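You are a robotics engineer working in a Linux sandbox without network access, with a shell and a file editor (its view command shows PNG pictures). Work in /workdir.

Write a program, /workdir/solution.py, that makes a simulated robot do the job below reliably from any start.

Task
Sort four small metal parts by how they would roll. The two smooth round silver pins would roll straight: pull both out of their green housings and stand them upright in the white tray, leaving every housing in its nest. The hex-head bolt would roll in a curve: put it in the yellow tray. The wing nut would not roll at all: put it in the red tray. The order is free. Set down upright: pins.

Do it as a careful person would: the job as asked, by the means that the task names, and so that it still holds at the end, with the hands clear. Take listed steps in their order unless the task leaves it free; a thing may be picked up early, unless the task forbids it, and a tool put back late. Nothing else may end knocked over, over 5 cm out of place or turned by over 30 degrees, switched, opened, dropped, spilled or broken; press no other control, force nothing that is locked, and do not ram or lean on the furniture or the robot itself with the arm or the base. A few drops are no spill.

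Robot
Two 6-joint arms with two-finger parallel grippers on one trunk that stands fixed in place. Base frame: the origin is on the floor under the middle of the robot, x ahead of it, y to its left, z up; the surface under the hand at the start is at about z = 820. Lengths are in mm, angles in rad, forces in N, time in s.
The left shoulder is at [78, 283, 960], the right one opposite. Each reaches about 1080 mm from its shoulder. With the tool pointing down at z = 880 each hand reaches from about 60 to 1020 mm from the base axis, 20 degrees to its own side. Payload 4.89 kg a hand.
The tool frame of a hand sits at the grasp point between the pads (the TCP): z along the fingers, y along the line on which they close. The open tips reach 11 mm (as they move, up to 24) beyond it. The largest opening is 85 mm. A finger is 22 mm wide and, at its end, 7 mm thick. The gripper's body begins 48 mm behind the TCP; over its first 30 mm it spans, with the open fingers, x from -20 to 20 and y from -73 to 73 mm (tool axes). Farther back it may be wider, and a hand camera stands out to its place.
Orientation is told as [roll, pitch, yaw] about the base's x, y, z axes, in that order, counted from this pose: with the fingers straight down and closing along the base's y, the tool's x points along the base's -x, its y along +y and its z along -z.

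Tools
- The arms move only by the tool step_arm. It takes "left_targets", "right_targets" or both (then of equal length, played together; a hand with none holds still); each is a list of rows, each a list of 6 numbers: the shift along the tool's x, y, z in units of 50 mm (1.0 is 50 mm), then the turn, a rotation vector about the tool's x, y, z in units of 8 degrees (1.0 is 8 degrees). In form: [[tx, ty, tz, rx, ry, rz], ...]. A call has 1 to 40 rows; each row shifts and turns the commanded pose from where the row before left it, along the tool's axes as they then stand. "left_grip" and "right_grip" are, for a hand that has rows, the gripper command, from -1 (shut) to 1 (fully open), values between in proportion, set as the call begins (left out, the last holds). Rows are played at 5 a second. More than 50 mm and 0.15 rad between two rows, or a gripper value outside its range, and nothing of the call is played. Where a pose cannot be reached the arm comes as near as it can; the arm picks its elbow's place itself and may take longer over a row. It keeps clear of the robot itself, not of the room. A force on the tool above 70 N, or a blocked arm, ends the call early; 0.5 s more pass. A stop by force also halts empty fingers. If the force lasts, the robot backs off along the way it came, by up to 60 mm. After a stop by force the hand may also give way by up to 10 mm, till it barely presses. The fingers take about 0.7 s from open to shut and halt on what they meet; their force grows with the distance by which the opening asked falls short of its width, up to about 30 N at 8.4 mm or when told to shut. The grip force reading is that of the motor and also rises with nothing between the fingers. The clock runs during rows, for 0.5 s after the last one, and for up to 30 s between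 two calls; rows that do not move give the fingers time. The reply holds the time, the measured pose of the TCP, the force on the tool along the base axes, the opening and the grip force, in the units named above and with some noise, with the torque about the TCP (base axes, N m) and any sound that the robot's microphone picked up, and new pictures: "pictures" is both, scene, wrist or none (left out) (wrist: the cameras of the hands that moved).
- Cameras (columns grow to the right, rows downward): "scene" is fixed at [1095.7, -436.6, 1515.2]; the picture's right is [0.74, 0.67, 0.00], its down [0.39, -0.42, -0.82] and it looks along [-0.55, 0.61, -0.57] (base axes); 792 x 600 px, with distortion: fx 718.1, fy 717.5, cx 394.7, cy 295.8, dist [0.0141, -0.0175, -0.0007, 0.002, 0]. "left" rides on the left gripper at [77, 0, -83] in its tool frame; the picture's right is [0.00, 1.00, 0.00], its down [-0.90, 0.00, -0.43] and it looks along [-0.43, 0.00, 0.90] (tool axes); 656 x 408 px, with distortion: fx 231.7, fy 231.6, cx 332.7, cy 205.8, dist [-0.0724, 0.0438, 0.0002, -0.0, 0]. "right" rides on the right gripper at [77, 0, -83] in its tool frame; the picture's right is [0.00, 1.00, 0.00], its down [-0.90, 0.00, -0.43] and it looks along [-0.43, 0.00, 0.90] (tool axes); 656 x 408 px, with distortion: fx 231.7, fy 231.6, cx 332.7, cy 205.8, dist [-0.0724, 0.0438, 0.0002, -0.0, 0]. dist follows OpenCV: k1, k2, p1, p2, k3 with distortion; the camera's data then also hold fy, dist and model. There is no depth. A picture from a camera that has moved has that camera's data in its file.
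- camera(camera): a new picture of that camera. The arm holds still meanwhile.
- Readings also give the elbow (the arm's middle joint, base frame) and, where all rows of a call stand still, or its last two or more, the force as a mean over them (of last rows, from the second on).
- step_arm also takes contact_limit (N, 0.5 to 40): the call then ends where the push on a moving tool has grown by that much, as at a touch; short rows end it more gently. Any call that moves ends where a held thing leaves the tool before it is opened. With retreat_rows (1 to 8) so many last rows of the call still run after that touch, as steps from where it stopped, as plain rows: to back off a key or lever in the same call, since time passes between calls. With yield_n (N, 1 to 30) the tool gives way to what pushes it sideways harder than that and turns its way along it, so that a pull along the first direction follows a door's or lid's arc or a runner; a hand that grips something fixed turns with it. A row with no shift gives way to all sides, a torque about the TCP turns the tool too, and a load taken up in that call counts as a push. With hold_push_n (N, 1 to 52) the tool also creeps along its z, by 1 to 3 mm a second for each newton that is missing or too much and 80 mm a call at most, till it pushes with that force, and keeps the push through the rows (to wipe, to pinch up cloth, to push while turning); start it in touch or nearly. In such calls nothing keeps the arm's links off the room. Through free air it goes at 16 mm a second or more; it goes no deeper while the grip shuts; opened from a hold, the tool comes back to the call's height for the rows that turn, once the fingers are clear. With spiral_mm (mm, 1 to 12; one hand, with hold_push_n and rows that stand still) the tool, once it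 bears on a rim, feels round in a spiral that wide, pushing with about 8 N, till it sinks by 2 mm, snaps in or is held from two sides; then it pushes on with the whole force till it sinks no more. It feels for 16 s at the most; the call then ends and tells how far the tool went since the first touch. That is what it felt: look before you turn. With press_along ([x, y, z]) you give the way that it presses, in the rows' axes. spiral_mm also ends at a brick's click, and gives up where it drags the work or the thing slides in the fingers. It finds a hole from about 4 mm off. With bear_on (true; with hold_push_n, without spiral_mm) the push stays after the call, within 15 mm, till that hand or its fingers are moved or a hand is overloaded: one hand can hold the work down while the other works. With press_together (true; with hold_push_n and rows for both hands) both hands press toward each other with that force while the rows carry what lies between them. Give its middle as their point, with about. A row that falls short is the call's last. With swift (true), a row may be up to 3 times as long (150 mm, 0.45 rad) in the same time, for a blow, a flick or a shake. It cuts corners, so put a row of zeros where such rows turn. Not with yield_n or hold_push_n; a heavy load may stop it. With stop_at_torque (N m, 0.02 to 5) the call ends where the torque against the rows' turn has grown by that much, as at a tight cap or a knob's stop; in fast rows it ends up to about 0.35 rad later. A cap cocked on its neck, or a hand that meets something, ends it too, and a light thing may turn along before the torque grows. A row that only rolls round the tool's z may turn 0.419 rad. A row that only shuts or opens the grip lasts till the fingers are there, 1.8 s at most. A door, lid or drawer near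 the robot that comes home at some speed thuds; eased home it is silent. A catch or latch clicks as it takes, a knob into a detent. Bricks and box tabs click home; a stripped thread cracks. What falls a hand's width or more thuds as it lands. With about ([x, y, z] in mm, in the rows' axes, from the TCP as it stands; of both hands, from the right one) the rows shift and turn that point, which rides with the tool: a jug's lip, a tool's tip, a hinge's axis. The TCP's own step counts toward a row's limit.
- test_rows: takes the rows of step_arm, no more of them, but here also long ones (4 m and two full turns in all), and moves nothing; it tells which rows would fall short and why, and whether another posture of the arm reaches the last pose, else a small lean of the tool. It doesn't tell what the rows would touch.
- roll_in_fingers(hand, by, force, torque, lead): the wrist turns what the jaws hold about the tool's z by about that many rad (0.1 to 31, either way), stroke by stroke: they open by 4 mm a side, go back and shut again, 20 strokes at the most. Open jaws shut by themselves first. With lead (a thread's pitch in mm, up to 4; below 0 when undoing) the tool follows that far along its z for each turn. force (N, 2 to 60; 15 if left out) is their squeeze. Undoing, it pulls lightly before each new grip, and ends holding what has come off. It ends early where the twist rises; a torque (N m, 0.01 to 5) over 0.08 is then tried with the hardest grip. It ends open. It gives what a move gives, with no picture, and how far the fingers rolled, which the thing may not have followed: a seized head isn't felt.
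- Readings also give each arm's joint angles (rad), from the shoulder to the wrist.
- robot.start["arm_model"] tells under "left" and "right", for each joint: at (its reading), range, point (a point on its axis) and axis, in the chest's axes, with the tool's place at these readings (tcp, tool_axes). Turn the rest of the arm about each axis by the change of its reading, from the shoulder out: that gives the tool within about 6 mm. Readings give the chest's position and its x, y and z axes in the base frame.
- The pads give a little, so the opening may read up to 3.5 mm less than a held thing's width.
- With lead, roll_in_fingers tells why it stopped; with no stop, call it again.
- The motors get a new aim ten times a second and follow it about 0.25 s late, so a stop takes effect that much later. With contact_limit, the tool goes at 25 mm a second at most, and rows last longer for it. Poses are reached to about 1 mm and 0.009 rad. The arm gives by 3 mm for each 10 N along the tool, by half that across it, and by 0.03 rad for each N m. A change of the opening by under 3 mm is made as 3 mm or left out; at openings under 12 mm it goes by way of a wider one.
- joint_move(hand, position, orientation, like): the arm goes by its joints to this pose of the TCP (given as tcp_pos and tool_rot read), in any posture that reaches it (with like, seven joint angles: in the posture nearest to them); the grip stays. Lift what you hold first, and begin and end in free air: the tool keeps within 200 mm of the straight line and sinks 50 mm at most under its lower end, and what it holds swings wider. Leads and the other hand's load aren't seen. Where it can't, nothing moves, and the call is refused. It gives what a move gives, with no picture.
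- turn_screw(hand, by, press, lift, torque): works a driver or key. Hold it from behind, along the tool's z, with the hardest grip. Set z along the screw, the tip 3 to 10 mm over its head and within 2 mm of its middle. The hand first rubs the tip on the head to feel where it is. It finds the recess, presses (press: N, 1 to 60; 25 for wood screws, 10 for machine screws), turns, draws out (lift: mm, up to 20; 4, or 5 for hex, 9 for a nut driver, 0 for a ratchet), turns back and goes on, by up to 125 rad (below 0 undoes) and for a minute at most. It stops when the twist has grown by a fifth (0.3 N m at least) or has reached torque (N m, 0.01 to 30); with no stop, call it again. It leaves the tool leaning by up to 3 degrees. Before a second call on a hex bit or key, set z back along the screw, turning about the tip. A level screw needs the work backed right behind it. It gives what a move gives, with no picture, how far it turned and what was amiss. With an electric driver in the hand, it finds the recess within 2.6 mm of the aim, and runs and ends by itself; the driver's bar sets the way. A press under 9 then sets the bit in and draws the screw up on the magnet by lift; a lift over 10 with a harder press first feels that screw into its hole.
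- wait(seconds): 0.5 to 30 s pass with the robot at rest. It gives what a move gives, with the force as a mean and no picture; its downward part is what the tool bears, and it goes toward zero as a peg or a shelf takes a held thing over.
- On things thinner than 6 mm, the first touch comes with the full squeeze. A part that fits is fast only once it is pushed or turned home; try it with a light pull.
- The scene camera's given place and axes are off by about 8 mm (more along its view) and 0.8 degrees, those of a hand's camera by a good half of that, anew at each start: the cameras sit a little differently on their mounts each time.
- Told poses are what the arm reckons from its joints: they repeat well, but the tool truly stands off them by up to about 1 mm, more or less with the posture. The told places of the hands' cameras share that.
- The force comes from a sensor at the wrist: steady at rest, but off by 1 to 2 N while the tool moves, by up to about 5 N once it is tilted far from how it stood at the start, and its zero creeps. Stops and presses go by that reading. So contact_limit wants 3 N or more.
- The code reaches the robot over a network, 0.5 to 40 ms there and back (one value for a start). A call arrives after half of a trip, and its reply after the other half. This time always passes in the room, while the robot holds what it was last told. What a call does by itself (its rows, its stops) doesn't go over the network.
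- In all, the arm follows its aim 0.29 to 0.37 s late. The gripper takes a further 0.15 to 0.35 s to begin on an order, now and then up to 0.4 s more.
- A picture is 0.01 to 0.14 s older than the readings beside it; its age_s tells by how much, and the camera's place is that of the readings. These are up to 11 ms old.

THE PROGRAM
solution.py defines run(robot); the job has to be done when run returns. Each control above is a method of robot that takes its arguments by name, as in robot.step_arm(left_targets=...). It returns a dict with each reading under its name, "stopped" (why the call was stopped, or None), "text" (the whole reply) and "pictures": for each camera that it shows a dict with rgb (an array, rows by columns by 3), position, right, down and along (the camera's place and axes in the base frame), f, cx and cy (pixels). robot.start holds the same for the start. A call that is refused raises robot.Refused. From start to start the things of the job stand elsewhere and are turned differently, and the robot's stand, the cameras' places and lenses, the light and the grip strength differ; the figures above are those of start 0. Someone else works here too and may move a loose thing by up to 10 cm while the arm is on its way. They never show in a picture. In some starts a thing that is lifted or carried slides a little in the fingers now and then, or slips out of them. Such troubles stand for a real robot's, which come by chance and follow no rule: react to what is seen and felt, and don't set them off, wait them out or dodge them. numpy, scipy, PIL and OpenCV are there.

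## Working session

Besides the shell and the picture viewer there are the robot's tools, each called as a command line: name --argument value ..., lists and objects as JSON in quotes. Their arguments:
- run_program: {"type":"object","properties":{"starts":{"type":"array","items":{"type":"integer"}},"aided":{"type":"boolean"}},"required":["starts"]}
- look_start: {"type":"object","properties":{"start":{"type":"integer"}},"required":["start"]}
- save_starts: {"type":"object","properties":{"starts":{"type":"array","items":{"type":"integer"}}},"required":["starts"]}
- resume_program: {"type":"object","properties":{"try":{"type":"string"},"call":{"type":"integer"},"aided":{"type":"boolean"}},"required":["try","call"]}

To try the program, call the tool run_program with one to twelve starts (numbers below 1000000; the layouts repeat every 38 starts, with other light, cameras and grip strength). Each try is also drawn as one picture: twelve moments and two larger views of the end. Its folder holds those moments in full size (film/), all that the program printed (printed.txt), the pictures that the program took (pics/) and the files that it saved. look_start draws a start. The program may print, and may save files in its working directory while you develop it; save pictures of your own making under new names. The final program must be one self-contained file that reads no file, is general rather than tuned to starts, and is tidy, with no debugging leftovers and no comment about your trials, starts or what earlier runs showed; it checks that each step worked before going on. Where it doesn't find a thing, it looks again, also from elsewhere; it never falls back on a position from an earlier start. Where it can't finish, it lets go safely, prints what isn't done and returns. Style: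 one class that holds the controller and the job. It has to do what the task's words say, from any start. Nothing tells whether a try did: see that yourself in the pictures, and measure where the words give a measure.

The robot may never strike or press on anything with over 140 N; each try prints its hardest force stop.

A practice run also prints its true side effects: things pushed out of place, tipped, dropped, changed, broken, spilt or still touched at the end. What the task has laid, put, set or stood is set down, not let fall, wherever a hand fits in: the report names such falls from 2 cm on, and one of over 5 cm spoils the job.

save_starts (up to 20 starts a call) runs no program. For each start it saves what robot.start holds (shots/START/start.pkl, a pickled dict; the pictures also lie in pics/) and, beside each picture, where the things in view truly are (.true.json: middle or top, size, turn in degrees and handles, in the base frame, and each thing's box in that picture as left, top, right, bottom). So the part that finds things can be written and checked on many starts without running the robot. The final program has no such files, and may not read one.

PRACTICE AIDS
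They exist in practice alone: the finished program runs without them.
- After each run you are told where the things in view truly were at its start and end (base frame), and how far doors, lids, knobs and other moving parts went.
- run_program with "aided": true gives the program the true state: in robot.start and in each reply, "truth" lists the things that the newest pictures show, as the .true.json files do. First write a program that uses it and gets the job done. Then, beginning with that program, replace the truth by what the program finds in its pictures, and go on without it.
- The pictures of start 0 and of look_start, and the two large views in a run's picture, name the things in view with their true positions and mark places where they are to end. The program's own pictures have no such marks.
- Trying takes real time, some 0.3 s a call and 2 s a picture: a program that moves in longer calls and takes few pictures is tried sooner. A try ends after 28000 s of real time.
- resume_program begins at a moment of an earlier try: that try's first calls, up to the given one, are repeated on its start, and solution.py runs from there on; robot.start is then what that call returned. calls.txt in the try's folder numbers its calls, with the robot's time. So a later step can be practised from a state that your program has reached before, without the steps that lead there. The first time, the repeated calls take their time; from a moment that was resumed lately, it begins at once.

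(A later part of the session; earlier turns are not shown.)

run_program --starts '[2,4,6,8,16,18]' --aided true

```text
start 2: the program ran to its end; ended at 96 s after 75 calls; force stops 0; side effects: none; picture: runs/004_start2/film.png
truly, at the start (base frame, mm): short aluminium pin middle [871.0, 179.0, 911.0], turned -90.0 degrees; pass tray top [590.0, 55.0, 822.0], turned -90.0 degrees; short aluminium pin middle [972.0, 179.0, 911.0], turned -90.0 degrees; bolt middle [424.0, -40.0, 829.0], turned 80.0 degrees; hold tray middle [590.0, 195.0, 837.0], turned -90.0 degrees; wing nut middle [375.0, -45.0, 830.0], turned -118.0 degrees; reject tray middle [590.0, -85.0, 837.0], turned -90.0 degrees; inspect button middle [555.0, 312.0, 880.0], slid to -0.0 (shut 0.0, open 4.0); recipe dial middle [555.0, 367.0, 880.0], turned to -45.0 degrees (shut -45.0, open 45.0); beacon switch middle [555.0, 422.0, 880.0], turned to 90.0 degrees (shut 0.0, open 90.0); camera switch middle [555.0, 475.0, 880.0], turned to 90.0 degrees (shut 0.0, open 90.0); bearing housing middle [772.0, 179.0, 897.0], turned -91.0 degrees; bearing housing middle [772.0, 99.0, 897.0], turned -90.0 degrees; laptop power plug middle [540.0, -347.0, 865.0], turned 90.0 degrees; pin block middle [585.0, -225.0, 832.0], turned 0.0 degrees; pass tray middle [590.0, 55.0, 837.0], turned -90.0 degrees
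truly, at the end (base frame, mm): short aluminium pin middle [620.0, 55.0, 848.0], turned -91.0 degrees; pass tray top [590.0, 55.0, 822.0], turned -90.0 degrees; short aluminium pin middle [562.0, 55.0, 848.0], turned -91.0 degrees; bolt middle [592.0, 194.0, 833.0], turned -2.0 degrees; hold tray middle [590.0, 195.0, 837.0], turned -90.0 degrees; wing nut middle [590.0, -86.0, 834.0], turned 180.0 degrees; reject tray middle [590.0, -85.0, 837.0], turned -90.0 degrees; pass tray middle [590.0, 55.0, 837.0], turned -90.0 degrees; bearing housing middle [772.0, 19.0, 897.0], turned -90.0 degrees; bearing housing middle [772.0, 99.0, 897.0], turned -90.0 degrees; bearing housing middle [772.0, 179.0, 897.0], turned -91.0 degrees; bearing housing middle [772.0, -86.0, 898.0], turned -91.0 degrees; inspect button middle [555.0, 312.0, 880.0], slid to -0.0 (shut 0.0, open 4.0); bearing housing middle [772.0, -168.0, 898.0], turned -90.0 degrees; pin block middle [585.0, -225.0, 832.0], turned 0.0 degrees; bearing housing middle [871.0, 19.0, 897.0], turned -90.0 degrees
truly, parts that move: inspect button slides from 0 (shut) to 4 (open) mm: -0 at the start, -0 to -0 on the way, -0 at the end; recipe dial turns from -45 (shut) to 45 (open) degrees: -45 at the start, -45 to -45 on the way, -45 at the end; beacon switch turns from 0 (shut) to 90 (open) degrees: 90 at the start, 90 to 90 on the way, 90 at the end; camera switch turns from 0 (shut) to 90 (open) degrees: 90 at the start, 90 to 90 on the way, 90 at the end
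 t54 [550.3, 49.7, 1070.3] F [0.7, 0.5, -1.6] gap 49.9 0.2 
 err [ 0.6  0.4 -0.5] [-3. -0. -2.] t55 [671.6, 99.4, 1049.5] F [0.5, 0.3, -0.8] gap 49.9 0.0 
 err [ 0.7  0.5 -0.2] [-5. -0. -4.] t57 [862.6, 175.3, 974.8] F [0.4, 0.2, -1.5] gap 49.9 0.1 
down err [ 0.5  0.1 -0.2] [-3.  2. -4.] t60 [862.4, 174.9, 936.8] F [0.4, 0.7, -1.2] gap 49.9 0.1 
grip                   t61 [862.4, 174.9, 936.7] F [0.7, 0.4, -1.2] gap 25.0 23.6 
lift err [ 0.6  0.2 -0.5] [-3.  2. -4.] t62 [862.5, 175.0, 976.5] F [0.5, 0.6, -1.9] gap 25.0 23.9 
 err [-0.4  0.7 -0.7] [-5.  2. -4.] t66 [610.5, 51.5, 976.3] F [0.8, 0.4, -1.6] gap 25.0 23.2 
  truth [([619.0, 55.0, 951.0], 0), ([972.0, 179.0, 911.0], 0)]
 err [-0.2  0.6 -0.3] [-3.  2. -4.] t67 [610.7, 51.4, 894.7] F [0.3, 0.5, -1.8] gap 25.0 23.8 
set err [-0.   0.6 13.7] [-3.  2. -2.] t69 [610.9, 51.4, 873.7] F [1.0, 0.5, -0.4] gap 25.0 23.6 stopped in row 1 (left hand): the force on the tool changed by as much as was asked; the commanded pose now lies on the row's line, as far along as the tool got
grip                   t70 [610.9, 51.4, 873.7] F [0.6, 0.3, -1.0] gap 44.9 0.1 
 err [-0.3  0.  -0.5] [-3.  2. -2.] t72 [610.6, 50.8, 979.5] F [0.4, 0.3, -1.5] gap 44.9 0.1 
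  truth [([620.0, 55.0, 848.0], 0), ([972.0, 179.0, 911.0], 0)]
 err [-0.2  0.  -0.5] [-3. -0. -2.] t75 [962.7, 174.8, 974.5] F [0.5, 0.5, -1.5] gap 49.9 0.1 
down err [-0.3  0.  -0.6] [-3.  2. -2.] t77 [962.6, 174.8, 936.4] F [1.1, 0.4, -1.0] gap 49.9 0.1 
grip                   t79 [962.5, 174.8, 936.4] F [0.6, 0.6, -0.9] gap 25.0 23.7 
lift err [-0.1 -0.1 -0.6] [-2.  2. -2.] t81 [962.8, 174.7, 976.4] F [0.6, 0.3, -2.5] gap 25.0 23.6 
 err [ 1.   0.4 -0.1] [-3.  2. -2.] t85 [551.9, 51.2, 976.9] F [0.9, 0.2, -2.3] gap 25.0 23.6 
  truth [([620.0, 55.0, 848.0], 0), ([561.0, 55.0, 952.0], 1)]
 err [0.7 0.  0.3] [-3.  2. -2.] t87 [551.6, 50.8, 895.3] F [0.8, 0.5, -1.8] gap 25.0 23.7 
set err [ 1.1 -0.2 13.5] [-2.  2. -2.] t88 [552.0, 50.6, 873.5] F [1.3, 0.5, -0.3] gap 25.0 23.5 stopped in row 1 (left hand): the force on the tool changed by as much as was asked; the commanded pose now lies on the row's line, as far along as the tool got
grip                   t90 [551.3, 50.4, 873.3] F [0.9, 0.3, -1.4] gap 44.9 0.1 
 err [-0.8 -0.1 -0.5] [-2.  2. -2.] t91 [550.1, 50.7, 979.5] F [0.7, 0.5, -1.6] gap 44.9 0.0 
  truth [([620.0, 55.0, 848.0], 0), ([562.0, 55.0, 848.0], 0)]
 err [-0.7  0.   0.1] [2. 2. 2.] t96 [549.3, 50.0, 1070.1] F [-0.1, -0.1, -0.5] gap 84.6 0.2

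start 4: the program ran to its end; ended at 97 s after 75 calls; force stops 0; side effects: none; picture: runs/004_start4/film.png
truly, at the start (base frame, mm): short aluminium pin middle [871.0, 129.0, 911.0], turned -90.0 degrees; pass tray top [590.0, 5.0, 822.0], turned -90.0 degrees; short aluminium pin middle [972.0, 129.0, 911.0], turned -90.0 degrees; bolt middle [422.0, 217.0, 829.0], turned 77.0 degrees; hold tray middle [590.0, 145.0, 837.0], turned -90.0 degrees; wing nut middle [406.0, -18.0, 830.0], turned 120.0 degrees; reject tray middle [590.0, -135.0, 837.0], turned -90.0 degrees; inspect button middle [555.0, 262.0, 880.0], slid to -0.0 (shut 0.0, open 4.0); recipe dial middle [555.0, 317.0, 880.0], turned to -45.0 degrees (shut -45.0, open 45.0); beacon switch middle [555.0, 372.0, 880.0], turned to 90.0 degrees (shut 0.0, open 90.0); pin block middle [585.0, -275.0, 832.0], turned 0.0 degrees; bearing housing middle [772.0, -218.0, 898.0], turned -90.0 degrees; laptop power plug middle [540.0, -397.0, 865.0], turned 90.0 degrees; bearing housing middle [772.0, -136.0, 898.0], turned -91.0 degrees; bearing housing middle [772.0, -298.0, 898.0], turned -90.0 degrees; camera switch middle [555.0, 425.0, 880.0], turned to 90.0 degrees (shut 0.0, open 90.0)
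truly, at the end (base frame, mm): short aluminium pin middle [620.0, 5.0, 848.0], turned -91.0 degrees; pass tray top [590.0, 5.0, 822.0], turned -90.0 degrees; short aluminium pin middle [974.0, 129.0, 911.0], turned -100.0 degrees; bolt middle [589.0, 144.0, 833.0], turned -1.0 degrees; hold tray middle [590.0, 145.0, 837.0], turned -90.0 degrees; wing nut middle [590.0, -134.0, 834.0], turned -180.0 degrees; reject tray middle [590.0, -135.0, 837.0], turned -90.0 degrees; pass tray middle [590.0, 5.0, 837.0], turned -90.0 degrees; bearing housing middle [772.0, 48.0, 897.0], turned -90.0 degrees; inspect button middle [555.0, 262.0, 880.0], slid to -0.0 (shut 0.0, open 4.0); bearing housing middle [772.0, 129.0, 897.0], turned -91.0 degrees; bearing housing middle [772.0, -31.0, 897.0], turned -90.0 degrees; recipe dial middle [555.0, 317.0, 880.0], turned to -45.0 degrees (shut -45.0, open 45.0); bearing housing middle [772.0, -136.0, 898.0], turned -91.0 degrees; bearing housing middle [871.0, 49.0, 897.0], turned -90.0 degrees; beacon switch middle [555.0, 372.0, 880.0], turned to 90.0 degrees (shut 0.0, open 90.0)
truly, parts that move: inspect button slides from 0 (shut) to 4 (open) mm: -0 at the start, -0 to -0 on the way, -0 at the end; recipe dial turns from -45 (shut) to 45 (open) degrees: -45 at the start, -45 to -45 on the way, -45 at the end; beacon switch turns from 0 (shut) to 90 (open) degrees: 90 at the start, 90 to 90 on the way, 90 at the end; camera switch turns from 0 (shut) to 90 (open) degrees: 90 at the start, 90 to 90 on the way, 90 at the end
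.8, 1068.7] F [0.6, -0.4, -0.1] gap 34.8 0.1 
 err [ 0.  -0.3 -0.6] [-2. -0.  0.] t55 [550.0, 49.7, 1069.4] F [0.5, 0.2, 0.9] gap 50.9 0.0 
 err [ 0.8 -0.4 -1.2] [-4. -2.  0.] t57 [671.8, 48.6, 1048.8] F [0.5, 0.4, 0.6] gap 50.9 0.1 
 err [ 0.4 -0.3 -0.9] [-4. -2.  0.] t59 [862.3, 124.5, 974.1] F [0.4, 0.5, -0.3] gap 50.9 0.0 
down err [ 0.6 -0.2 -1. ] [-2. -0.  0.] t61 [862.5, 124.6, 936.0] F [0.2, 0.8, 1.1] gap 50.4 0.0 
grip                   t63 [862.5, 124.6, 936.0] F [0.3, 0.9, 1.1] gap 24.7 38.5 
lift err [ 0.5 -0.1 -1.2] [-2. -0.  0.] t65 [862.4, 124.7, 975.8] F [0.6, 0.9, -1.0] gap 24.7 38.8 
 err [ 0.1  0.1 -0.6] [-2. -0.  2.] t68 [611.0, 0.9, 976.4] F [-0.4, 1.4, -0.5] gap 24.7 38.7 
  truth [([620.0, 5.0, 950.0], 0), ([972.0, 129.0, 911.0], 0)]
 err [-0.4 -0.4 -0.8] [-2. -0.  0.] t69 [610.5, 0.4, 894.2] F [-0.1, 0.7, 0.3] gap 24.7 38.9 
set err [ 0.1 -0.5 14.6] [-2. -0.  2.] t71 [611.0, 0.3, 874.6] F [-0.3, 0.1, 1.5] gap 24.7 39.1 stopped in row 1 (left hand): the force on the tool changed by as much as was asked; the commanded pose now lies on the row's line, as far along as the tool got
grip                   t72 [611.0, 0.3, 874.5] F [-0.9, 0.3, 0.4] gap 44.9 0.0 
 err [ 0.1  0.3 -0.2] [-2. -0.  0.] t74 [611.0, 1.1, 979.8] F [0.6, 0.7, 1.1] gap 44.9 0.0 
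  truth [([620.0, 5.0, 848.0], 0), ([972.0, 129.0, 911.0], 0)]
 err [-0.   1.3 -0.2] [-3. -1.  0.] t77 [962.9, 126.1, 974.8] F [0.1, -0.4, 0.7] gap 50.9 0.1 
down err [0.2 0.6 0.2] [-2. -0.  0.] t79 [963.1, 125.4, 937.2] F [-0.5, 0.2, 0.3] gap 50.9 0.1 
grip                   t81 [963.1, 125.3, 937.1] F [-0.3, 0.0, 0.4] gap 24.7 38.7 
lift err [0.7 0.6 0.1] [-2. -0.  2.] t82 [963.6, 125.4, 977.1] F [0.1, 1.1, 0.0] gap 24.0 1.7 
 err [406.4 122.6  -0.8] [-2. -0.  0.] t83 [957.3, 123.4, 976.2] F [0.4, 1.8, -0.1] gap 0.0 30.1 stopped in row 1 (left hand): the held thing left the tool; the commanded pose is now the measured one
  truth [([620.0, 5.0, 848.0], 0), ([974.0, 129.0, 911.0], 0)]
 err [ 0.3  0.  -0.2] [0. 2. 1.] t87 [551.2, 0.8, 894.8] F [0.5, 0.7, -0.2] gap 0.0 30.3 
set err [ 0.5  0.  -0.5] [-2. -0.  0.] t89 [551.4, 0.8, 859.5] F [0.2, 0.2, 0.9] gap 0.0 30.3 
grip                   t91 [551.4, 0.8, 859.4] F [0.2, 0.1, 0.7] gap 44.9 0.1 
 err [ 0.3 -0.2 -0.6] [-2. -2.  0.] t92 [551.2, 0.6, 979.4] F [0.3, 1.6, 0.0] gap 44.9 0.0 
  truth [([620.0, 5.0, 848.0], 0), ([974.0, 129.0, 911.0], 0)]
 err [ 0.6  0.2 -0.6] [ 0. -2.  4.] t97 [550.6, 50.2, 1069.4] F [-1.3, 0.1, -0.9] gap 84.7 0.1

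start 6: the program ran to its end; ended at 92 s after 75 calls; force stops 0; side effects: none; picture: runs/004_start6/film.png
truly, at the start (base frame, mm): short aluminium pin middle [871.0, 129.0, 911.0], turned -90.0 degrees; pass tray top [590.0, 5.0, 822.0], turned -90.0 degrees; short aluminium pin middle [972.0, 129.0, 911.0], turned -90.0 degrees; bolt middle [370.0, 57.0, 829.0], turned 88.0 degrees; hold tray middle [608.0, 167.0, 839.0], turned -90.0 degrees; wing nut middle [430.0, -103.0, 830.0], turned 19.0 degrees; reject tray middle [590.0, -135.0, 837.0], turned -90.0 degrees; inspect button middle [555.0, 262.0, 880.0], slid to -0.0 (shut 0.0, open 4.0); recipe dial middle [555.0, 317.0, 880.0], turned to -45.0 degrees (shut -45.0, open 45.0); beacon switch middle [555.0, 372.0, 880.0], turned to 90.0 degrees (shut 0.0, open 90.0); camera switch middle [555.0, 425.0, 880.0], turned to 90.0 degrees (shut 0.0, open 90.0); bearing housing middle [772.0, -218.0, 898.0], turned -90.0 degrees; laptop power plug middle [540.0, -397.0, 865.0], turned 90.0 degrees; bearing housing middle [772.0, -298.0, 898.0], turned -90.0 degrees; pin block middle [585.0, -275.0, 832.0], turned 0.0 degrees; bearing housing middle [772.0, -136.0, 898.0], turned -91.0 degrees
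truly, at the end (base frame, mm): short aluminium pin middle [620.0, 5.0, 848.0], turned -90.0 degrees; pass tray top [590.0, 5.0, 822.0], turned -90.0 degrees; short aluminium pin middle [561.0, 4.0, 848.0], turned -90.0 degrees; bolt middle [608.0, 166.0, 834.0], turned -1.0 degrees; hold tray middle [608.0, 167.0, 839.0], turned -90.0 degrees; wing nut middle [590.0, -135.0, 834.0], turned 0.0 degrees; reject tray middle [590.0, -135.0, 837.0], turned -90.0 degrees; pass tray middle [590.0, 5.0, 837.0], turned -90.0 degrees; bearing housing middle [772.0, 48.0, 897.0], turned -90.0 degrees; inspect button middle [555.0, 262.0, 880.0], slid to -0.0 (shut 0.0, open 4.0); bearing housing middle [772.0, 129.0, 897.0], turned -91.0 degrees; bearing housing middle [772.0, -31.0, 897.0], turned -90.0 degrees; recipe dial middle [555.0, 317.0, 880.0], turned to -45.0 degrees (shut -45.0, open 45.0); bearing housing middle [772.0, -136.0, 898.0], turned -91.0 degrees; bearing housing middle [871.0, 49.0, 897.0], turned -90.0 degrees; camera data plug middle [540.0, -483.0, 877.0], turned 90.0 degrees
truly, parts that move: inspect button slides from 0 (shut) to 4 (open) mm: -0 at the start, -0 to -0 on the way, -0 at the end; recipe dial turns from -45 (shut) to 45 (open) degrees: -45 at the start, -45 to -45 on the way, -45 at the end; beacon switch turns from 0 (shut) to 90 (open) degrees: 90 at the start, 90 to 90 on the way, 90 at the end; camera switch turns from 0 (shut) to 90 (open) degrees: 90 at the start, 90 to 90 on the way, 90 at the end
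0. -6.] t51 [550.1, 49.8, 1070.8] F [0.0, -0.5, 1.5] gap 49.6 0.1 
 err [ 0.3 -0.2  0.1] [-2. -2. -4.] t52 [671.3, 48.8, 1050.1] F [-0.4, -0.2, 1.8] gap 49.6 0.0 
 err [ 0.1 -0.6  0.8] [ 0. -0. -4.] t54 [862.0, 124.2, 975.8] F [-0.6, 0.0, 1.3] gap 49.6 0.1 
down err [ 0.1 -0.2  0.3] [ 0. -0. -4.] t57 [862.0, 124.6, 937.3] F [0.3, -0.6, 1.4] gap 49.6 0.0 
grip                   t58 [862.0, 124.6, 937.3] F [-0.2, -0.7, 1.8] gap 24.9 30.9 
lift err [-0.   0.1 -0.1] [ 0. -0. -4.] t60 [861.9, 124.9, 976.9] F [-0.2, 0.0, 1.0] gap 24.9 30.3 
 err [-0.6  0.3 -0.1] [-2.  2. -3.] t62 [610.3, 1.1, 976.9] F [0.1, -0.1, 0.6] gap 24.9 30.6 
  truth [([620.0, 5.0, 950.0], 0), ([972.0, 129.0, 911.0], 0)]
 err [-0.2  0.1 -0.2] [-1.  2. -3.] t64 [610.7, 0.9, 894.8] F [-0.3, -0.2, 1.4] gap 24.9 30.3 
set err [-0.3  0.1 14.4] [-1.  2. -3.] t66 [610.6, 0.9, 874.4] F [-0.1, -0.3, 2.6] gap 24.9 31.3 stopped in row 1 (left hand): the force on the tool changed by as much as was asked; the commanded pose now lies on the row's line, as far along as the tool got
grip                   t67 [610.6, 0.9, 874.3] F [0.4, -0.2, 1.7] gap 44.8 0.0 
 err [-0.  -0.1 -0.1] [ 0. -0. -4.] t68 [610.9, 0.7, 979.9] F [-0.2, -0.2, 1.1] gap 44.8 0.0 
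  truth [([620.0, 5.0, 848.0], 0), ([972.0, 129.0, 911.0], 0)]
 err [ 0.5  0.2 -0.3] [ 0. -2. -4.] t71 [963.4, 125.0, 974.7] F [0.0, -0.1, 1.1] gap 49.6 0.1 
down err [ 0.1 -0.2 -0.2] [ 2. -0. -4.] t74 [963.0, 124.6, 936.8] F [0.0, 0.0, 1.7] gap 49.6 0.0 
grip                   t75 [963.0, 124.6, 936.8] F [0.1, -0.2, 1.5] gap 24.9 30.7 
lift err [ 0.3  0.  -0.5] [ 2. -0. -4.] t76 [963.2, 124.8, 976.5] F [-0.1, -0.4, 0.5] gap 24.9 31.1 
 err [ 1.  -0.4  0. ] [ 2. -0. -2.] t81 [551.9, 0.4, 977.0] F [0.1, -0.4, 0.6] gap 24.9 30.3 
  truth [([620.0, 5.0, 848.0], 0), ([561.0, 4.0, 951.0], 0)]
 err [ 0.4 -0.3 -0.1] [ 2.  2. -4.] t82 [551.3, 0.5, 894.9] F [-0.1, -0.3, 0.9] gap 24.9 30.6 
set err [ 0.8 -0.4 14. ] [ 2.  2. -4.] t84 [551.7, 0.4, 874.0] F [0.0, -1.1, 2.4] gap 24.9 30.5 stopped in row 1 (left hand): the force on the tool changed by as much as was asked; the commanded pose now lies on the row's line, as far along as the tool got
grip                   t85 [551.6, 0.4, 874.0] F [-0.1, -0.3, 1.4] gap 44.8 0.1 
 err [-0.   0.1  0.2] [ 2. -0. -2.] t87 [550.9, 0.9, 980.2] F [0.5, -0.6, 1.0] gap 44.8 0.1 
  truth [([620.0, 5.0, 848.0], 0), ([561.0, 4.0, 848.0], 0)]
 err [0.2 0.2 0.3] [-3. -2. -3.] t92 [550.2, 50.2, 1070.3] F [0.1, -0.5, -0.5] gap 84.7 0.0

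start 8: the program ran to its end; ended at 91 s after 75 calls; force stops 0; side effects: none; picture: runs/004_start8/film.png
truly, at the start (base frame, mm): short aluminium pin middle [871.0, 129.0, 911.0], turned -90.0 degrees; pass tray top [590.0, 5.0, 822.0], turned -90.0 degrees; short aluminium pin middle [972.0, 129.0, 911.0], turned -90.0 degrees; bolt middle [405.0, 173.0, 829.0], turned 9.0 degrees; hold tray middle [590.0, 145.0, 837.0], turned -90.0 degrees; wing nut middle [404.0, -52.0, 830.0], turned 130.0 degrees; reject tray middle [617.0, -136.0, 837.0], turned -89.0 degrees; recipe dial middle [555.0, 317.0, 880.0], turned to -45.0 degrees (shut -45.0, open 45.0); inspect button middle [555.0, 262.0, 880.0], slid to -0.0 (shut 0.0, open 4.0); beacon switch middle [555.0, 372.0, 880.0], turned to 90.0 degrees (shut 0.0, open 90.0); camera switch middle [555.0, 425.0, 880.0], turned to 90.0 degrees (shut 0.0, open 90.0); bearing housing middle [772.0, 129.0, 897.0], turned -91.0 degrees; laptop power plug middle [540.0, -397.0, 865.0], turned 90.0 degrees; bearing housing middle [772.0, 48.0, 897.0], turned -90.0 degrees; pin block middle [585.0, -275.0, 832.0], turned 0.0 degrees; bearing housing middle [871.0, 129.0, 897.0], turned -90.0 degrees
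truly, at the end (base frame, mm): short aluminium pin middle [619.0, 6.0, 848.0], turned -90.0 degrees; pass tray top [590.0, 5.0, 822.0], turned -90.0 degrees; short aluminium pin middle [561.0, 5.0, 848.0], turned -90.0 degrees; bolt middle [589.0, 145.0, 833.0], turned -1.0 degrees; hold tray middle [590.0, 145.0, 837.0], turned -90.0 degrees; wing nut middle [618.0, -136.0, 834.0], turned -179.0 degrees; reject tray middle [617.0, -136.0, 837.0], turned -89.0 degrees; pass tray middle [590.0, 5.0, 837.0], turned -90.0 degrees; bearing housing middle [772.0, 48.0, 897.0], turned -90.0 degrees; inspect button middle [555.0, 262.0, 880.0], slid to -0.0 (shut 0.0, open 4.0); bearing housing middle [772.0, 129.0, 897.0], turned -91.0 degrees; bearing housing middle [772.0, -31.0, 897.0], turned -90.0 degrees; recipe dial middle [555.0, 317.0, 880.0], turned to -45.0 degrees (shut -45.0, open 45.0); bearing housing middle [772.0, -136.0, 898.0], turned -91.0 degrees; bearing housing middle [871.0, 49.0, 897.0], turned -90.0 degrees; camera data plug middle [540.0, -483.0, 877.0], turned 90.0 degrees
truly, parts that move: recipe dial turns from -45 (shut) to 45 (open) degrees: -45 at the start, -45 to -45 on the way, -45 at the end; inspect button slides from 0 (shut) to 4 (open) mm: -0 at the start, -0 to -0 on the way, -0 at the end; beacon switch turns from 0 (shut) to 90 (open) degrees: 90 at the start, 90 to 90 on the way, 90 at the end; camera switch turns from 0 (shut) to 90 (open) degrees: 90 at the start, 90 to 90 on the way, 90 at the end
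-2.] t49 [549.4, 50.6, 1070.4] F [0.3, 0.1, -0.6] gap 49.6 0.1 
 err [-0.7  0.7  0.2] [-4. -0. -2.] t51 [670.3, 49.7, 1050.2] F [0.0, 0.6, -0.3] gap 49.6 0.0 
 err [0.1 0.5 0.9] [-4. -0.  0.] t53 [862.0, 125.3, 975.9] F [-0.7, -0.2, -1.2] gap 49.6 0.1 
down err [-0.5  1.4  0.1] [-2.  1. -2.] t55 [861.4, 126.2, 937.1] F [0.1, 0.3, -0.3] gap 49.6 0.0 
grip                   t57 [861.5, 126.0, 937.5] F [0.6, 0.3, -0.2] gap 24.9 29.5 
lift err [-0.9  1.1  0. ] [-2.  1.  0.] t58 [861.0, 125.9, 977.0] F [0.5, -0.4, -2.0] gap 24.9 29.8 
 err [-1.6  0.7  0. ] [-2.  1.  0.] t61 [609.3, 1.5, 977.0] F [0.2, -0.2, -1.9] gap 24.9 29.7 
  truth [([619.0, 6.0, 951.0], 0), ([972.0, 129.0, 911.0], 0)]
 err [-1.   0.7 -0.2] [-2.  1.  0.] t63 [609.9, 1.5, 894.8] F [0.3, 0.1, -1.4] gap 24.9 30.1 
set err [-0.7  0.7 14.4] [-2.  1.  0.] t65 [610.2, 1.5, 874.4] F [0.2, -0.6, 0.2] gap 24.9 29.8 stopped in row 1 (left hand): the force on the tool changed by as much as was asked; the commanded pose now lies on the row's line, as far along as the tool got
grip                   t66 [610.2, 1.5, 874.4] F [-0.1, 0.3, -0.9] gap 44.7 0.0 
 err [-0.2 -0.1 -0.3] [-2.  1. -2.] t68 [610.7, 0.7, 979.7] F [-0.2, 0.3, -1.9] gap 44.7 0.1 
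  truth [([619.0, 6.0, 848.0], 0), ([972.0, 129.0, 911.0], 0)]
 err [-0.6  1.3  0. ] [-4. -2. -2.] t70 [962.3, 126.1, 975.0] F [-0.6, -0.6, -1.0] gap 49.6 0.0 
down err [-0.8  0.3  0. ] [-2.  1.  0.] t73 [962.1, 125.1, 937.0] F [-0.1, 0.0, -1.0] gap 49.6 0.1 
grip                   t74 [962.1, 125.1, 936.9] F [-0.2, -0.1, -0.4] gap 24.9 29.6 
lift err [-0.6  0.3 -0.1] [-2.  1.  0.] t75 [962.3, 125.1, 976.9] F [0.0, 0.2, -1.9] gap 24.9 29.6 
 err [ 0.7 -0.5  0.1] [-2.  1.  0.] t80 [551.6, 0.3, 977.1] F [0.5, 0.4, -1.8] gap 24.9 30.0 
  truth [([619.0, 6.0, 848.0], 0), ([561.0, 5.0, 951.0], 0)]
 err [ 0.8 -0.3  0.5] [0. 1. 0.] t81 [551.7, 0.5, 895.5] F [0.0, -0.2, -1.2] gap 24.9 29.8 
set err [ 0.7  0.  13.8] [-2.  1. -2.] t83 [551.6, 0.8, 873.8] F [0.6, -0.2, 0.7] gap 24.9 29.9 stopped in row 1 (left hand): the force on the tool changed by as much as was asked; the commanded pose now lies on the row's line, as far along as the tool got
grip                   t84 [551.6, 0.8, 873.7] F [0.4, 0.1, -0.2] gap 44.7 0.1 
 err [-0.2 -0.3 -0.3] [-2.  1. -2.] t86 [550.7, 0.5, 979.7] F [-0.1, 0.0, -1.1] gap 44.7 0.1 
  truth [([619.0, 6.0, 848.0], 0), ([561.0, 5.0, 848.0], 0)]
 err [-0.3 -0.4 -0.3] [ 0. -2.  2.] t91 [549.7, 49.6, 1069.7] F [0.0, -0.6, -0.2] gap 84.7 0.0

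start 16: the program ran to its end; ended at 95 s after 75 calls; force stops 0; side effects: none; picture: runs/004_start16/film.png
truly, at the start (base frame, mm): short aluminium pin middle [871.0, 129.0, 911.0], turned -90.0 degrees; pass tray top [590.0, 5.0, 822.0], turned -90.0 degrees; short aluminium pin middle [972.0, 129.0, 911.0], turned -90.0 degrees; bolt middle [357.0, 82.0, 829.0], turned 171.0 degrees; hold tray middle [523.0, 165.0, 839.0], turned -105.0 degrees; wing nut middle [305.0, -77.0, 830.0], turned -63.0 degrees; reject tray middle [590.0, -135.0, 837.0], turned -90.0 degrees; inspect button middle [555.0, 262.0, 880.0], slid to -0.0 (shut 0.0, open 4.0); recipe dial middle [555.0, 317.0, 880.0], turned to -45.0 degrees (shut -45.0, open 45.0); beacon switch middle [555.0, 372.0, 880.0], turned to 90.0 degrees (shut 0.0, open 90.0); camera switch middle [555.0, 425.0, 880.0], turned to 90.0 degrees (shut 0.0, open 90.0); bearing housing middle [772.0, 129.0, 897.0], turned -91.0 degrees; pin block middle [585.0, -275.0, 832.0], turned 0.0 degrees; pass tray middle [590.0, 5.0, 837.0], turned -90.0 degrees; laptop power plug middle [540.0, -397.0, 865.0], turned 90.0 degrees; bearing housing middle [772.0, 49.0, 897.0], turned -90.0 degrees
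truly, at the end (base frame, mm): short aluminium pin middle [619.0, 5.0, 848.0], turned -90.0 degrees; pass tray top [590.0, 5.0, 822.0], turned -90.0 degrees; short aluminium pin middle [561.0, 5.0, 848.0], turned -90.0 degrees; bolt middle [514.0, 168.0, 834.0], turned 164.0 degrees; hold tray middle [523.0, 165.0, 839.0], turned -105.0 degrees; wing nut middle [589.0, -135.0, 834.0], turned 0.0 degrees; reject tray middle [590.0, -135.0, 837.0], turned -90.0 degrees; pass tray middle [590.0, 5.0, 837.0], turned -90.0 degrees; bearing housing middle [772.0, 49.0, 897.0], turned -90.0 degrees; inspect button middle [555.0, 262.0, 880.0], slid to -0.0 (shut 0.0, open 4.0); bearing housing middle [772.0, 129.0, 897.0], turned -91.0 degrees; bearing housing middle [772.0, -31.0, 897.0], turned -90.0 degrees; recipe dial middle [555.0, 317.0, 880.0], turned to -45.0 degrees (shut -45.0, open 45.0); bearing housing middle [772.0, -136.0, 898.0], turned -91.0 degrees; bearing housing middle [871.0, 49.0, 897.0], turned -90.0 degrees; beacon switch middle [555.0, 372.0, 880.0], turned to 90.0 degrees (shut 0.0, open 90.0)
truly, parts that move: inspect button slides from 0 (shut) to 4 (open) mm: -0 at the start, -0 to -0 on the way, -0 at the end; recipe dial turns from -45 (shut) to 45 (open) degrees: -45 at the start, -45 to -45 on the way, -45 at the end; beacon switch turns from 0 (shut) to 90 (open) degrees: 90 at the start, 90 to 90 on the way, 90 at the end; camera switch turns from 0 (shut) to 90 (open) degrees: 90 at the start, 90 to 90 on the way, 90 at the end
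[-2. -0.  2.] t52 [550.8, 50.0, 1070.7] F [0.8, 0.1, -0.7] gap 49.9 0.1 
 err [ 1.  -0.1  0.1] [-4. -2.  1.] t54 [672.0, 48.9, 1050.1] F [0.2, -0.3, -0.3] gap 49.9 0.0 
 err [ 0.7 -0.2  0.4] [-4. -2.  1.] t56 [862.6, 124.6, 975.4] F [-0.4, 0.0, -0.9] gap 49.9 0.1 
down err [ 1.  -0.1  0. ] [-2. -0.  2.] t58 [862.9, 124.7, 937.0] F [0.4, 0.1, -0.6] gap 49.9 0.1 
grip                   t60 [862.9, 124.7, 937.1] F [0.6, 0.4, -0.4] gap 25.0 23.8 
lift err [ 0.9 -0.1  0.2] [-2. -1.  1.] t61 [862.8, 124.7, 977.2] F [0.2, 0.3, -1.6] gap 25.0 23.5 
 err [0.1 0.6 0.2] [-2.  1.  3.] t64 [611.0, 1.4, 977.2] F [0.5, 0.1, -1.1] gap 25.0 24.0 
  truth [([619.0, 5.0, 951.0], 0), ([972.0, 129.0, 911.0], 0)]
 err [ 0.5  0.2 -0.1] [-2.  1.  1.] t66 [611.4, 1.0, 894.9] F [0.8, 0.5, -1.2] gap 25.0 23.9 
set err [ 0.2  0.4 13.9] [-2.  1.  1.] t68 [611.1, 1.2, 873.9] F [0.8, -0.3, -0.1] gap 25.0 24.3 stopped in row 1 (left hand): the force on the tool changed by as much as was asked; the commanded pose now lies on the row's line, as far along as the tool got
grip                   t69 [611.1, 1.2, 873.8] F [0.4, -0.5, -0.9] gap 44.8 0.1 
 err [ 0.1 -0.6  0.2] [-2.  1.  1.] t71 [611.0, 0.2, 980.2] F [0.5, 0.0, -0.4] gap 44.8 0.1 
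  truth [([619.0, 5.0, 848.0], 0), ([972.0, 129.0, 911.0], 0)]
 err [ 0.3  0.6 -0.1] [-4. -2. -4.] t74 [963.2, 125.4, 974.9] F [-0.1, 0.3, -0.8] gap 49.9 0.2 
down err [ 0.2 -0.2 -0.1] [-2. -0. -4.] t76 [963.1, 124.6, 936.9] F [0.0, -0.2, -0.2] gap 49.9 0.1 
grip                   t78 [963.1, 124.6, 936.9] F [0.2, -0.4, -0.2] gap 25.0 23.8 
lift err [0.4 0.  0. ] [-2. -0. -4.] t79 [963.3, 124.8, 977.0] F [0.8, 0.5, -1.5] gap 25.0 24.0 
 err [1.7 0.  0.2] [-2. -0. -2.] t83 [552.6, 0.8, 977.2] F [0.6, -0.3, -1.5] gap 25.0 24.4 
  truth [([619.0, 5.0, 848.0], 0), ([561.0, 5.0, 952.0], 0)]
 err [ 1.2 -0.3 -0.2] [-2. -0. -4.] t85 [552.1, 0.5, 894.8] F [0.2, 0.1, -1.3] gap 25.0 23.5 
set err [ 1.3 -0.1 13.5] [-2.  2. -2.] t87 [552.2, 0.7, 873.5] F [0.6, 0.0, 0.8] gap 25.0 24.2 stopped in row 1 (left hand): the force on the tool changed by as much as was asked; the commanded pose now lies on the row's line, as far along as the tool got
grip                   t88 [552.1, 0.7, 873.5] F [0.3, -0.1, -0.7] gap 44.8 0.0 
 err [-0.5  0.2  0. ] [ 0.  2. -2.] t90 [550.4, 1.0, 980.0] F [0.6, 0.0, -1.0] gap 44.8 0.1 
  truth [([619.0, 5.0, 848.0], 0), ([561.0, 5.0, 848.0], 0)]
 err [-0.5 -0.1  0.6] [-4.  2.  0.] t95 [549.5, 49.9, 1070.6] F [-0.2, 0.5, 0.1] gap 84.8 0.2

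start 18: the program ran to its end; ended at 96 s after 75 calls; force stops 0; side effects: none; picture: runs/004_start18/film.png
truly, at the start (base frame, mm): short aluminium pin middle [921.0, 179.0, 911.0], turned -90.0 degrees; pass tray top [640.0, 55.0, 822.0], turned -90.0 degrees; short aluminium pin middle [1022.0, 179.0, 911.0], turned -90.0 degrees; bolt middle [495.0, 174.0, 829.0], turned 110.0 degrees; hold tray middle [640.0, 195.0, 837.0], turned -90.0 degrees; wing nut middle [444.0, -69.0, 830.0], turned 4.0 degrees; reject tray middle [640.0, -85.0, 837.0], turned -90.0 degrees; recipe dial middle [605.0, 367.0, 880.0], turned to -45.0 degrees (shut -45.0, open 45.0); beacon switch middle [605.0, 422.0, 880.0], turned to 90.0 degrees (shut 0.0, open 90.0); inspect button middle [605.0, 312.0, 880.0], slid to -0.0 (shut 0.0, open 4.0); camera switch middle [605.0, 475.0, 880.0], turned to 90.0 degrees (shut 0.0, open 90.0); laptop power plug middle [590.0, -347.0, 865.0], turned 90.0 degrees; pin block middle [635.0, -225.0, 832.0], turned 0.0 degrees; camera data plug middle [590.0, -433.0, 877.0], turned 90.0 degrees; bearing housing middle [822.0, -168.0, 898.0], turned -90.0 degrees; bearing housing middle [822.0, -248.0, 898.0], turned -90.0 degrees
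truly, at the end (base frame, mm): short aluminium pin middle [669.0, 56.0, 848.0], turned -91.0 degrees; pass tray top [640.0, 55.0, 822.0], turned -90.0 degrees; short aluminium pin middle [610.0, 55.0, 848.0], turned -90.0 degrees; bolt middle [640.0, 196.0, 833.0], turned 179.0 degrees; hold tray middle [640.0, 195.0, 837.0], turned -90.0 degrees; wing nut middle [640.0, -84.0, 834.0], turned 0.0 degrees; reject tray middle [640.0, -85.0, 837.0], turned -90.0 degrees; pass tray middle [640.0, 55.0, 837.0], turned -90.0 degrees; bearing housing middle [822.0, 19.0, 897.0], turned -90.0 degrees; bearing housing middle [822.0, 99.0, 897.0], turned -90.0 degrees; inspect button middle [605.0, 312.0, 880.0], slid to -0.0 (shut 0.0, open 4.0); bearing housing middle [822.0, 179.0, 897.0], turned -91.0 degrees; bearing housing middle [822.0, -86.0, 898.0], turned -91.0 degrees; recipe dial middle [605.0, 367.0, 880.0], turned to -45.0 degrees (shut -45.0, open 45.0); pin block middle [635.0, -225.0, 832.0], turned 0.0 degrees; bearing housing middle [822.0, -168.0, 898.0], turned -90.0 degrees
truly, parts that move: recipe dial turns from -45 (shut) to 45 (open) degrees: -45 at the start, -45 to -45 on the way, -45 at the end; beacon switch turns from 0 (shut) to 90 (open) degrees: 90 at the start, 90 to 90 on the way, 90 at the end; inspect button slides from 0 (shut) to 4 (open) mm: -0 at the start, -0 to -0 on the way, -0 at the end; camera switch turns from 0 (shut) to 90 (open) degrees: 90 at the start, 90 to 90 on the way, 90 at the end
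9.7] F [-0.1, -2.5, -0.9] gap 50.4 0.1 
 err [ 0.4  0.3 -0.7] [-2.  4. -1.] t55 [721.4, 99.3, 1049.3] F [-0.4, -2.5, -1.5] gap 50.4 0.1 
 err [0.1 0.1 0.1] [-3.  2.  0.] t57 [912.0, 174.9, 975.1] F [0.0, -2.2, -1.6] gap 50.4 0.2 
down err [0.2 0.3 0.1] [-2.  5.  0.] t59 [912.1, 175.1, 937.1] F [0.2, -2.6, -1.3] gap 50.4 0.0 
grip                   t61 [912.0, 175.1, 937.0] F [0.2, -2.4, -0.5] gap 24.8 40.8 
lift err [ 0.3  0.5 -0.1] [-2.  4.  0.] t63 [912.2, 175.3, 976.9] F [0.3, -2.4, -2.5] gap 24.8 40.7 
 err [-0.   0.5 -0.1] [-2.  5.  0.] t66 [660.9, 51.3, 976.9] F [0.2, -2.4, -1.8] gap 24.8 41.1 
  truth [([669.0, 56.0, 951.0], 0), ([1022.0, 179.0, 911.0], 0)]
 err [-0.   0.4 -0.6] [-2.  5.  0.] t67 [660.9, 51.2, 894.4] F [0.1, -2.5, -1.1] gap 24.8 40.2 
set err [ 0.3  0.3 17.3] [0. 5. 0.] t69 [661.2, 51.1, 877.3] F [0.4, -2.4, 0.0] gap 24.8 40.7 stopped in row 1 (left hand): the force on the tool changed by as much as was asked; the commanded pose now lies on the row's line, as far along as the tool got
grip                   t70 [660.7, 51.4, 877.2] F [0.5, -2.4, -0.6] gap 45.6 0.1 
 err [-0.6 -0.2 -0.1] [-2.  4.  0.] t72 [660.3, 50.6, 979.9] F [0.6, -2.1, -1.5] gap 45.6 0.0 
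  truth [([669.0, 56.0, 848.0], 0), ([1022.0, 179.0, 911.0], 0)]
 err [-0.3  0.5  0. ] [-3.  2. -1.] t75 [1012.6, 175.3, 975.0] F [0.8, -2.5, -0.9] gap 50.8 0.1 
down err [ 0.1  0.4 -0.1] [-2.  4.  0.] t77 [1013.0, 175.2, 936.9] F [-0.2, -2.4, -0.5] gap 50.4 0.1 
grip                   t79 [1012.9, 175.2, 937.0] F [-0.3, -1.7, -0.2] gap 24.8 40.6 
lift err [-0.1 -0.1 -0.4] [-2.  4.  0.] t80 [1012.8, 174.7, 976.6] F [0.4, -1.5, -2.4] gap 24.8 40.4 
 err [ 0.6 -0.3  0. ] [-2.  4.  0.] t85 [601.5, 50.5, 977.0] F [0.4, -2.1, -1.7] gap 24.8 40.4 
  truth [([669.0, 56.0, 848.0], 0), ([610.0, 55.0, 951.0], 0)]
 err [ 0.7 -0.4  0.1] [-2.  4.  0.] t86 [601.6, 50.4, 895.1] F [-0.3, -2.4, -1.6] gap 24.8 40.9 
set err [ 0.5 -0.6 13.9] [-2.  6.  0.] t88 [601.4, 50.2, 873.9] F [1.0, -3.3, 0.4] gap 24.8 40.6 stopped in row 1 (left hand): the force on the tool changed by as much as was asked; the commanded pose now lies on the row's line, as far along as the tool got
grip                   t89 [601.4, 50.2, 873.9] F [0.9, -2.5, -0.7] gap 45.6 0.0 
 err [-0.5  0.9 -0.2] [0. 4. 0.] t91 [600.4, 51.7, 979.8] F [0.2, -2.6, -1.2] gap 45.6 0.0 
  truth [([669.0, 56.0, 848.0], 0), ([610.0, 55.0, 848.0], 0)]
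 err [ 0.3  0.4 -0.4] [-2.  0.  0.] t96 [550.3, 50.4, 1069.6] F [-0.8, 0.0, -0.4] gap 85.3 0.0
```

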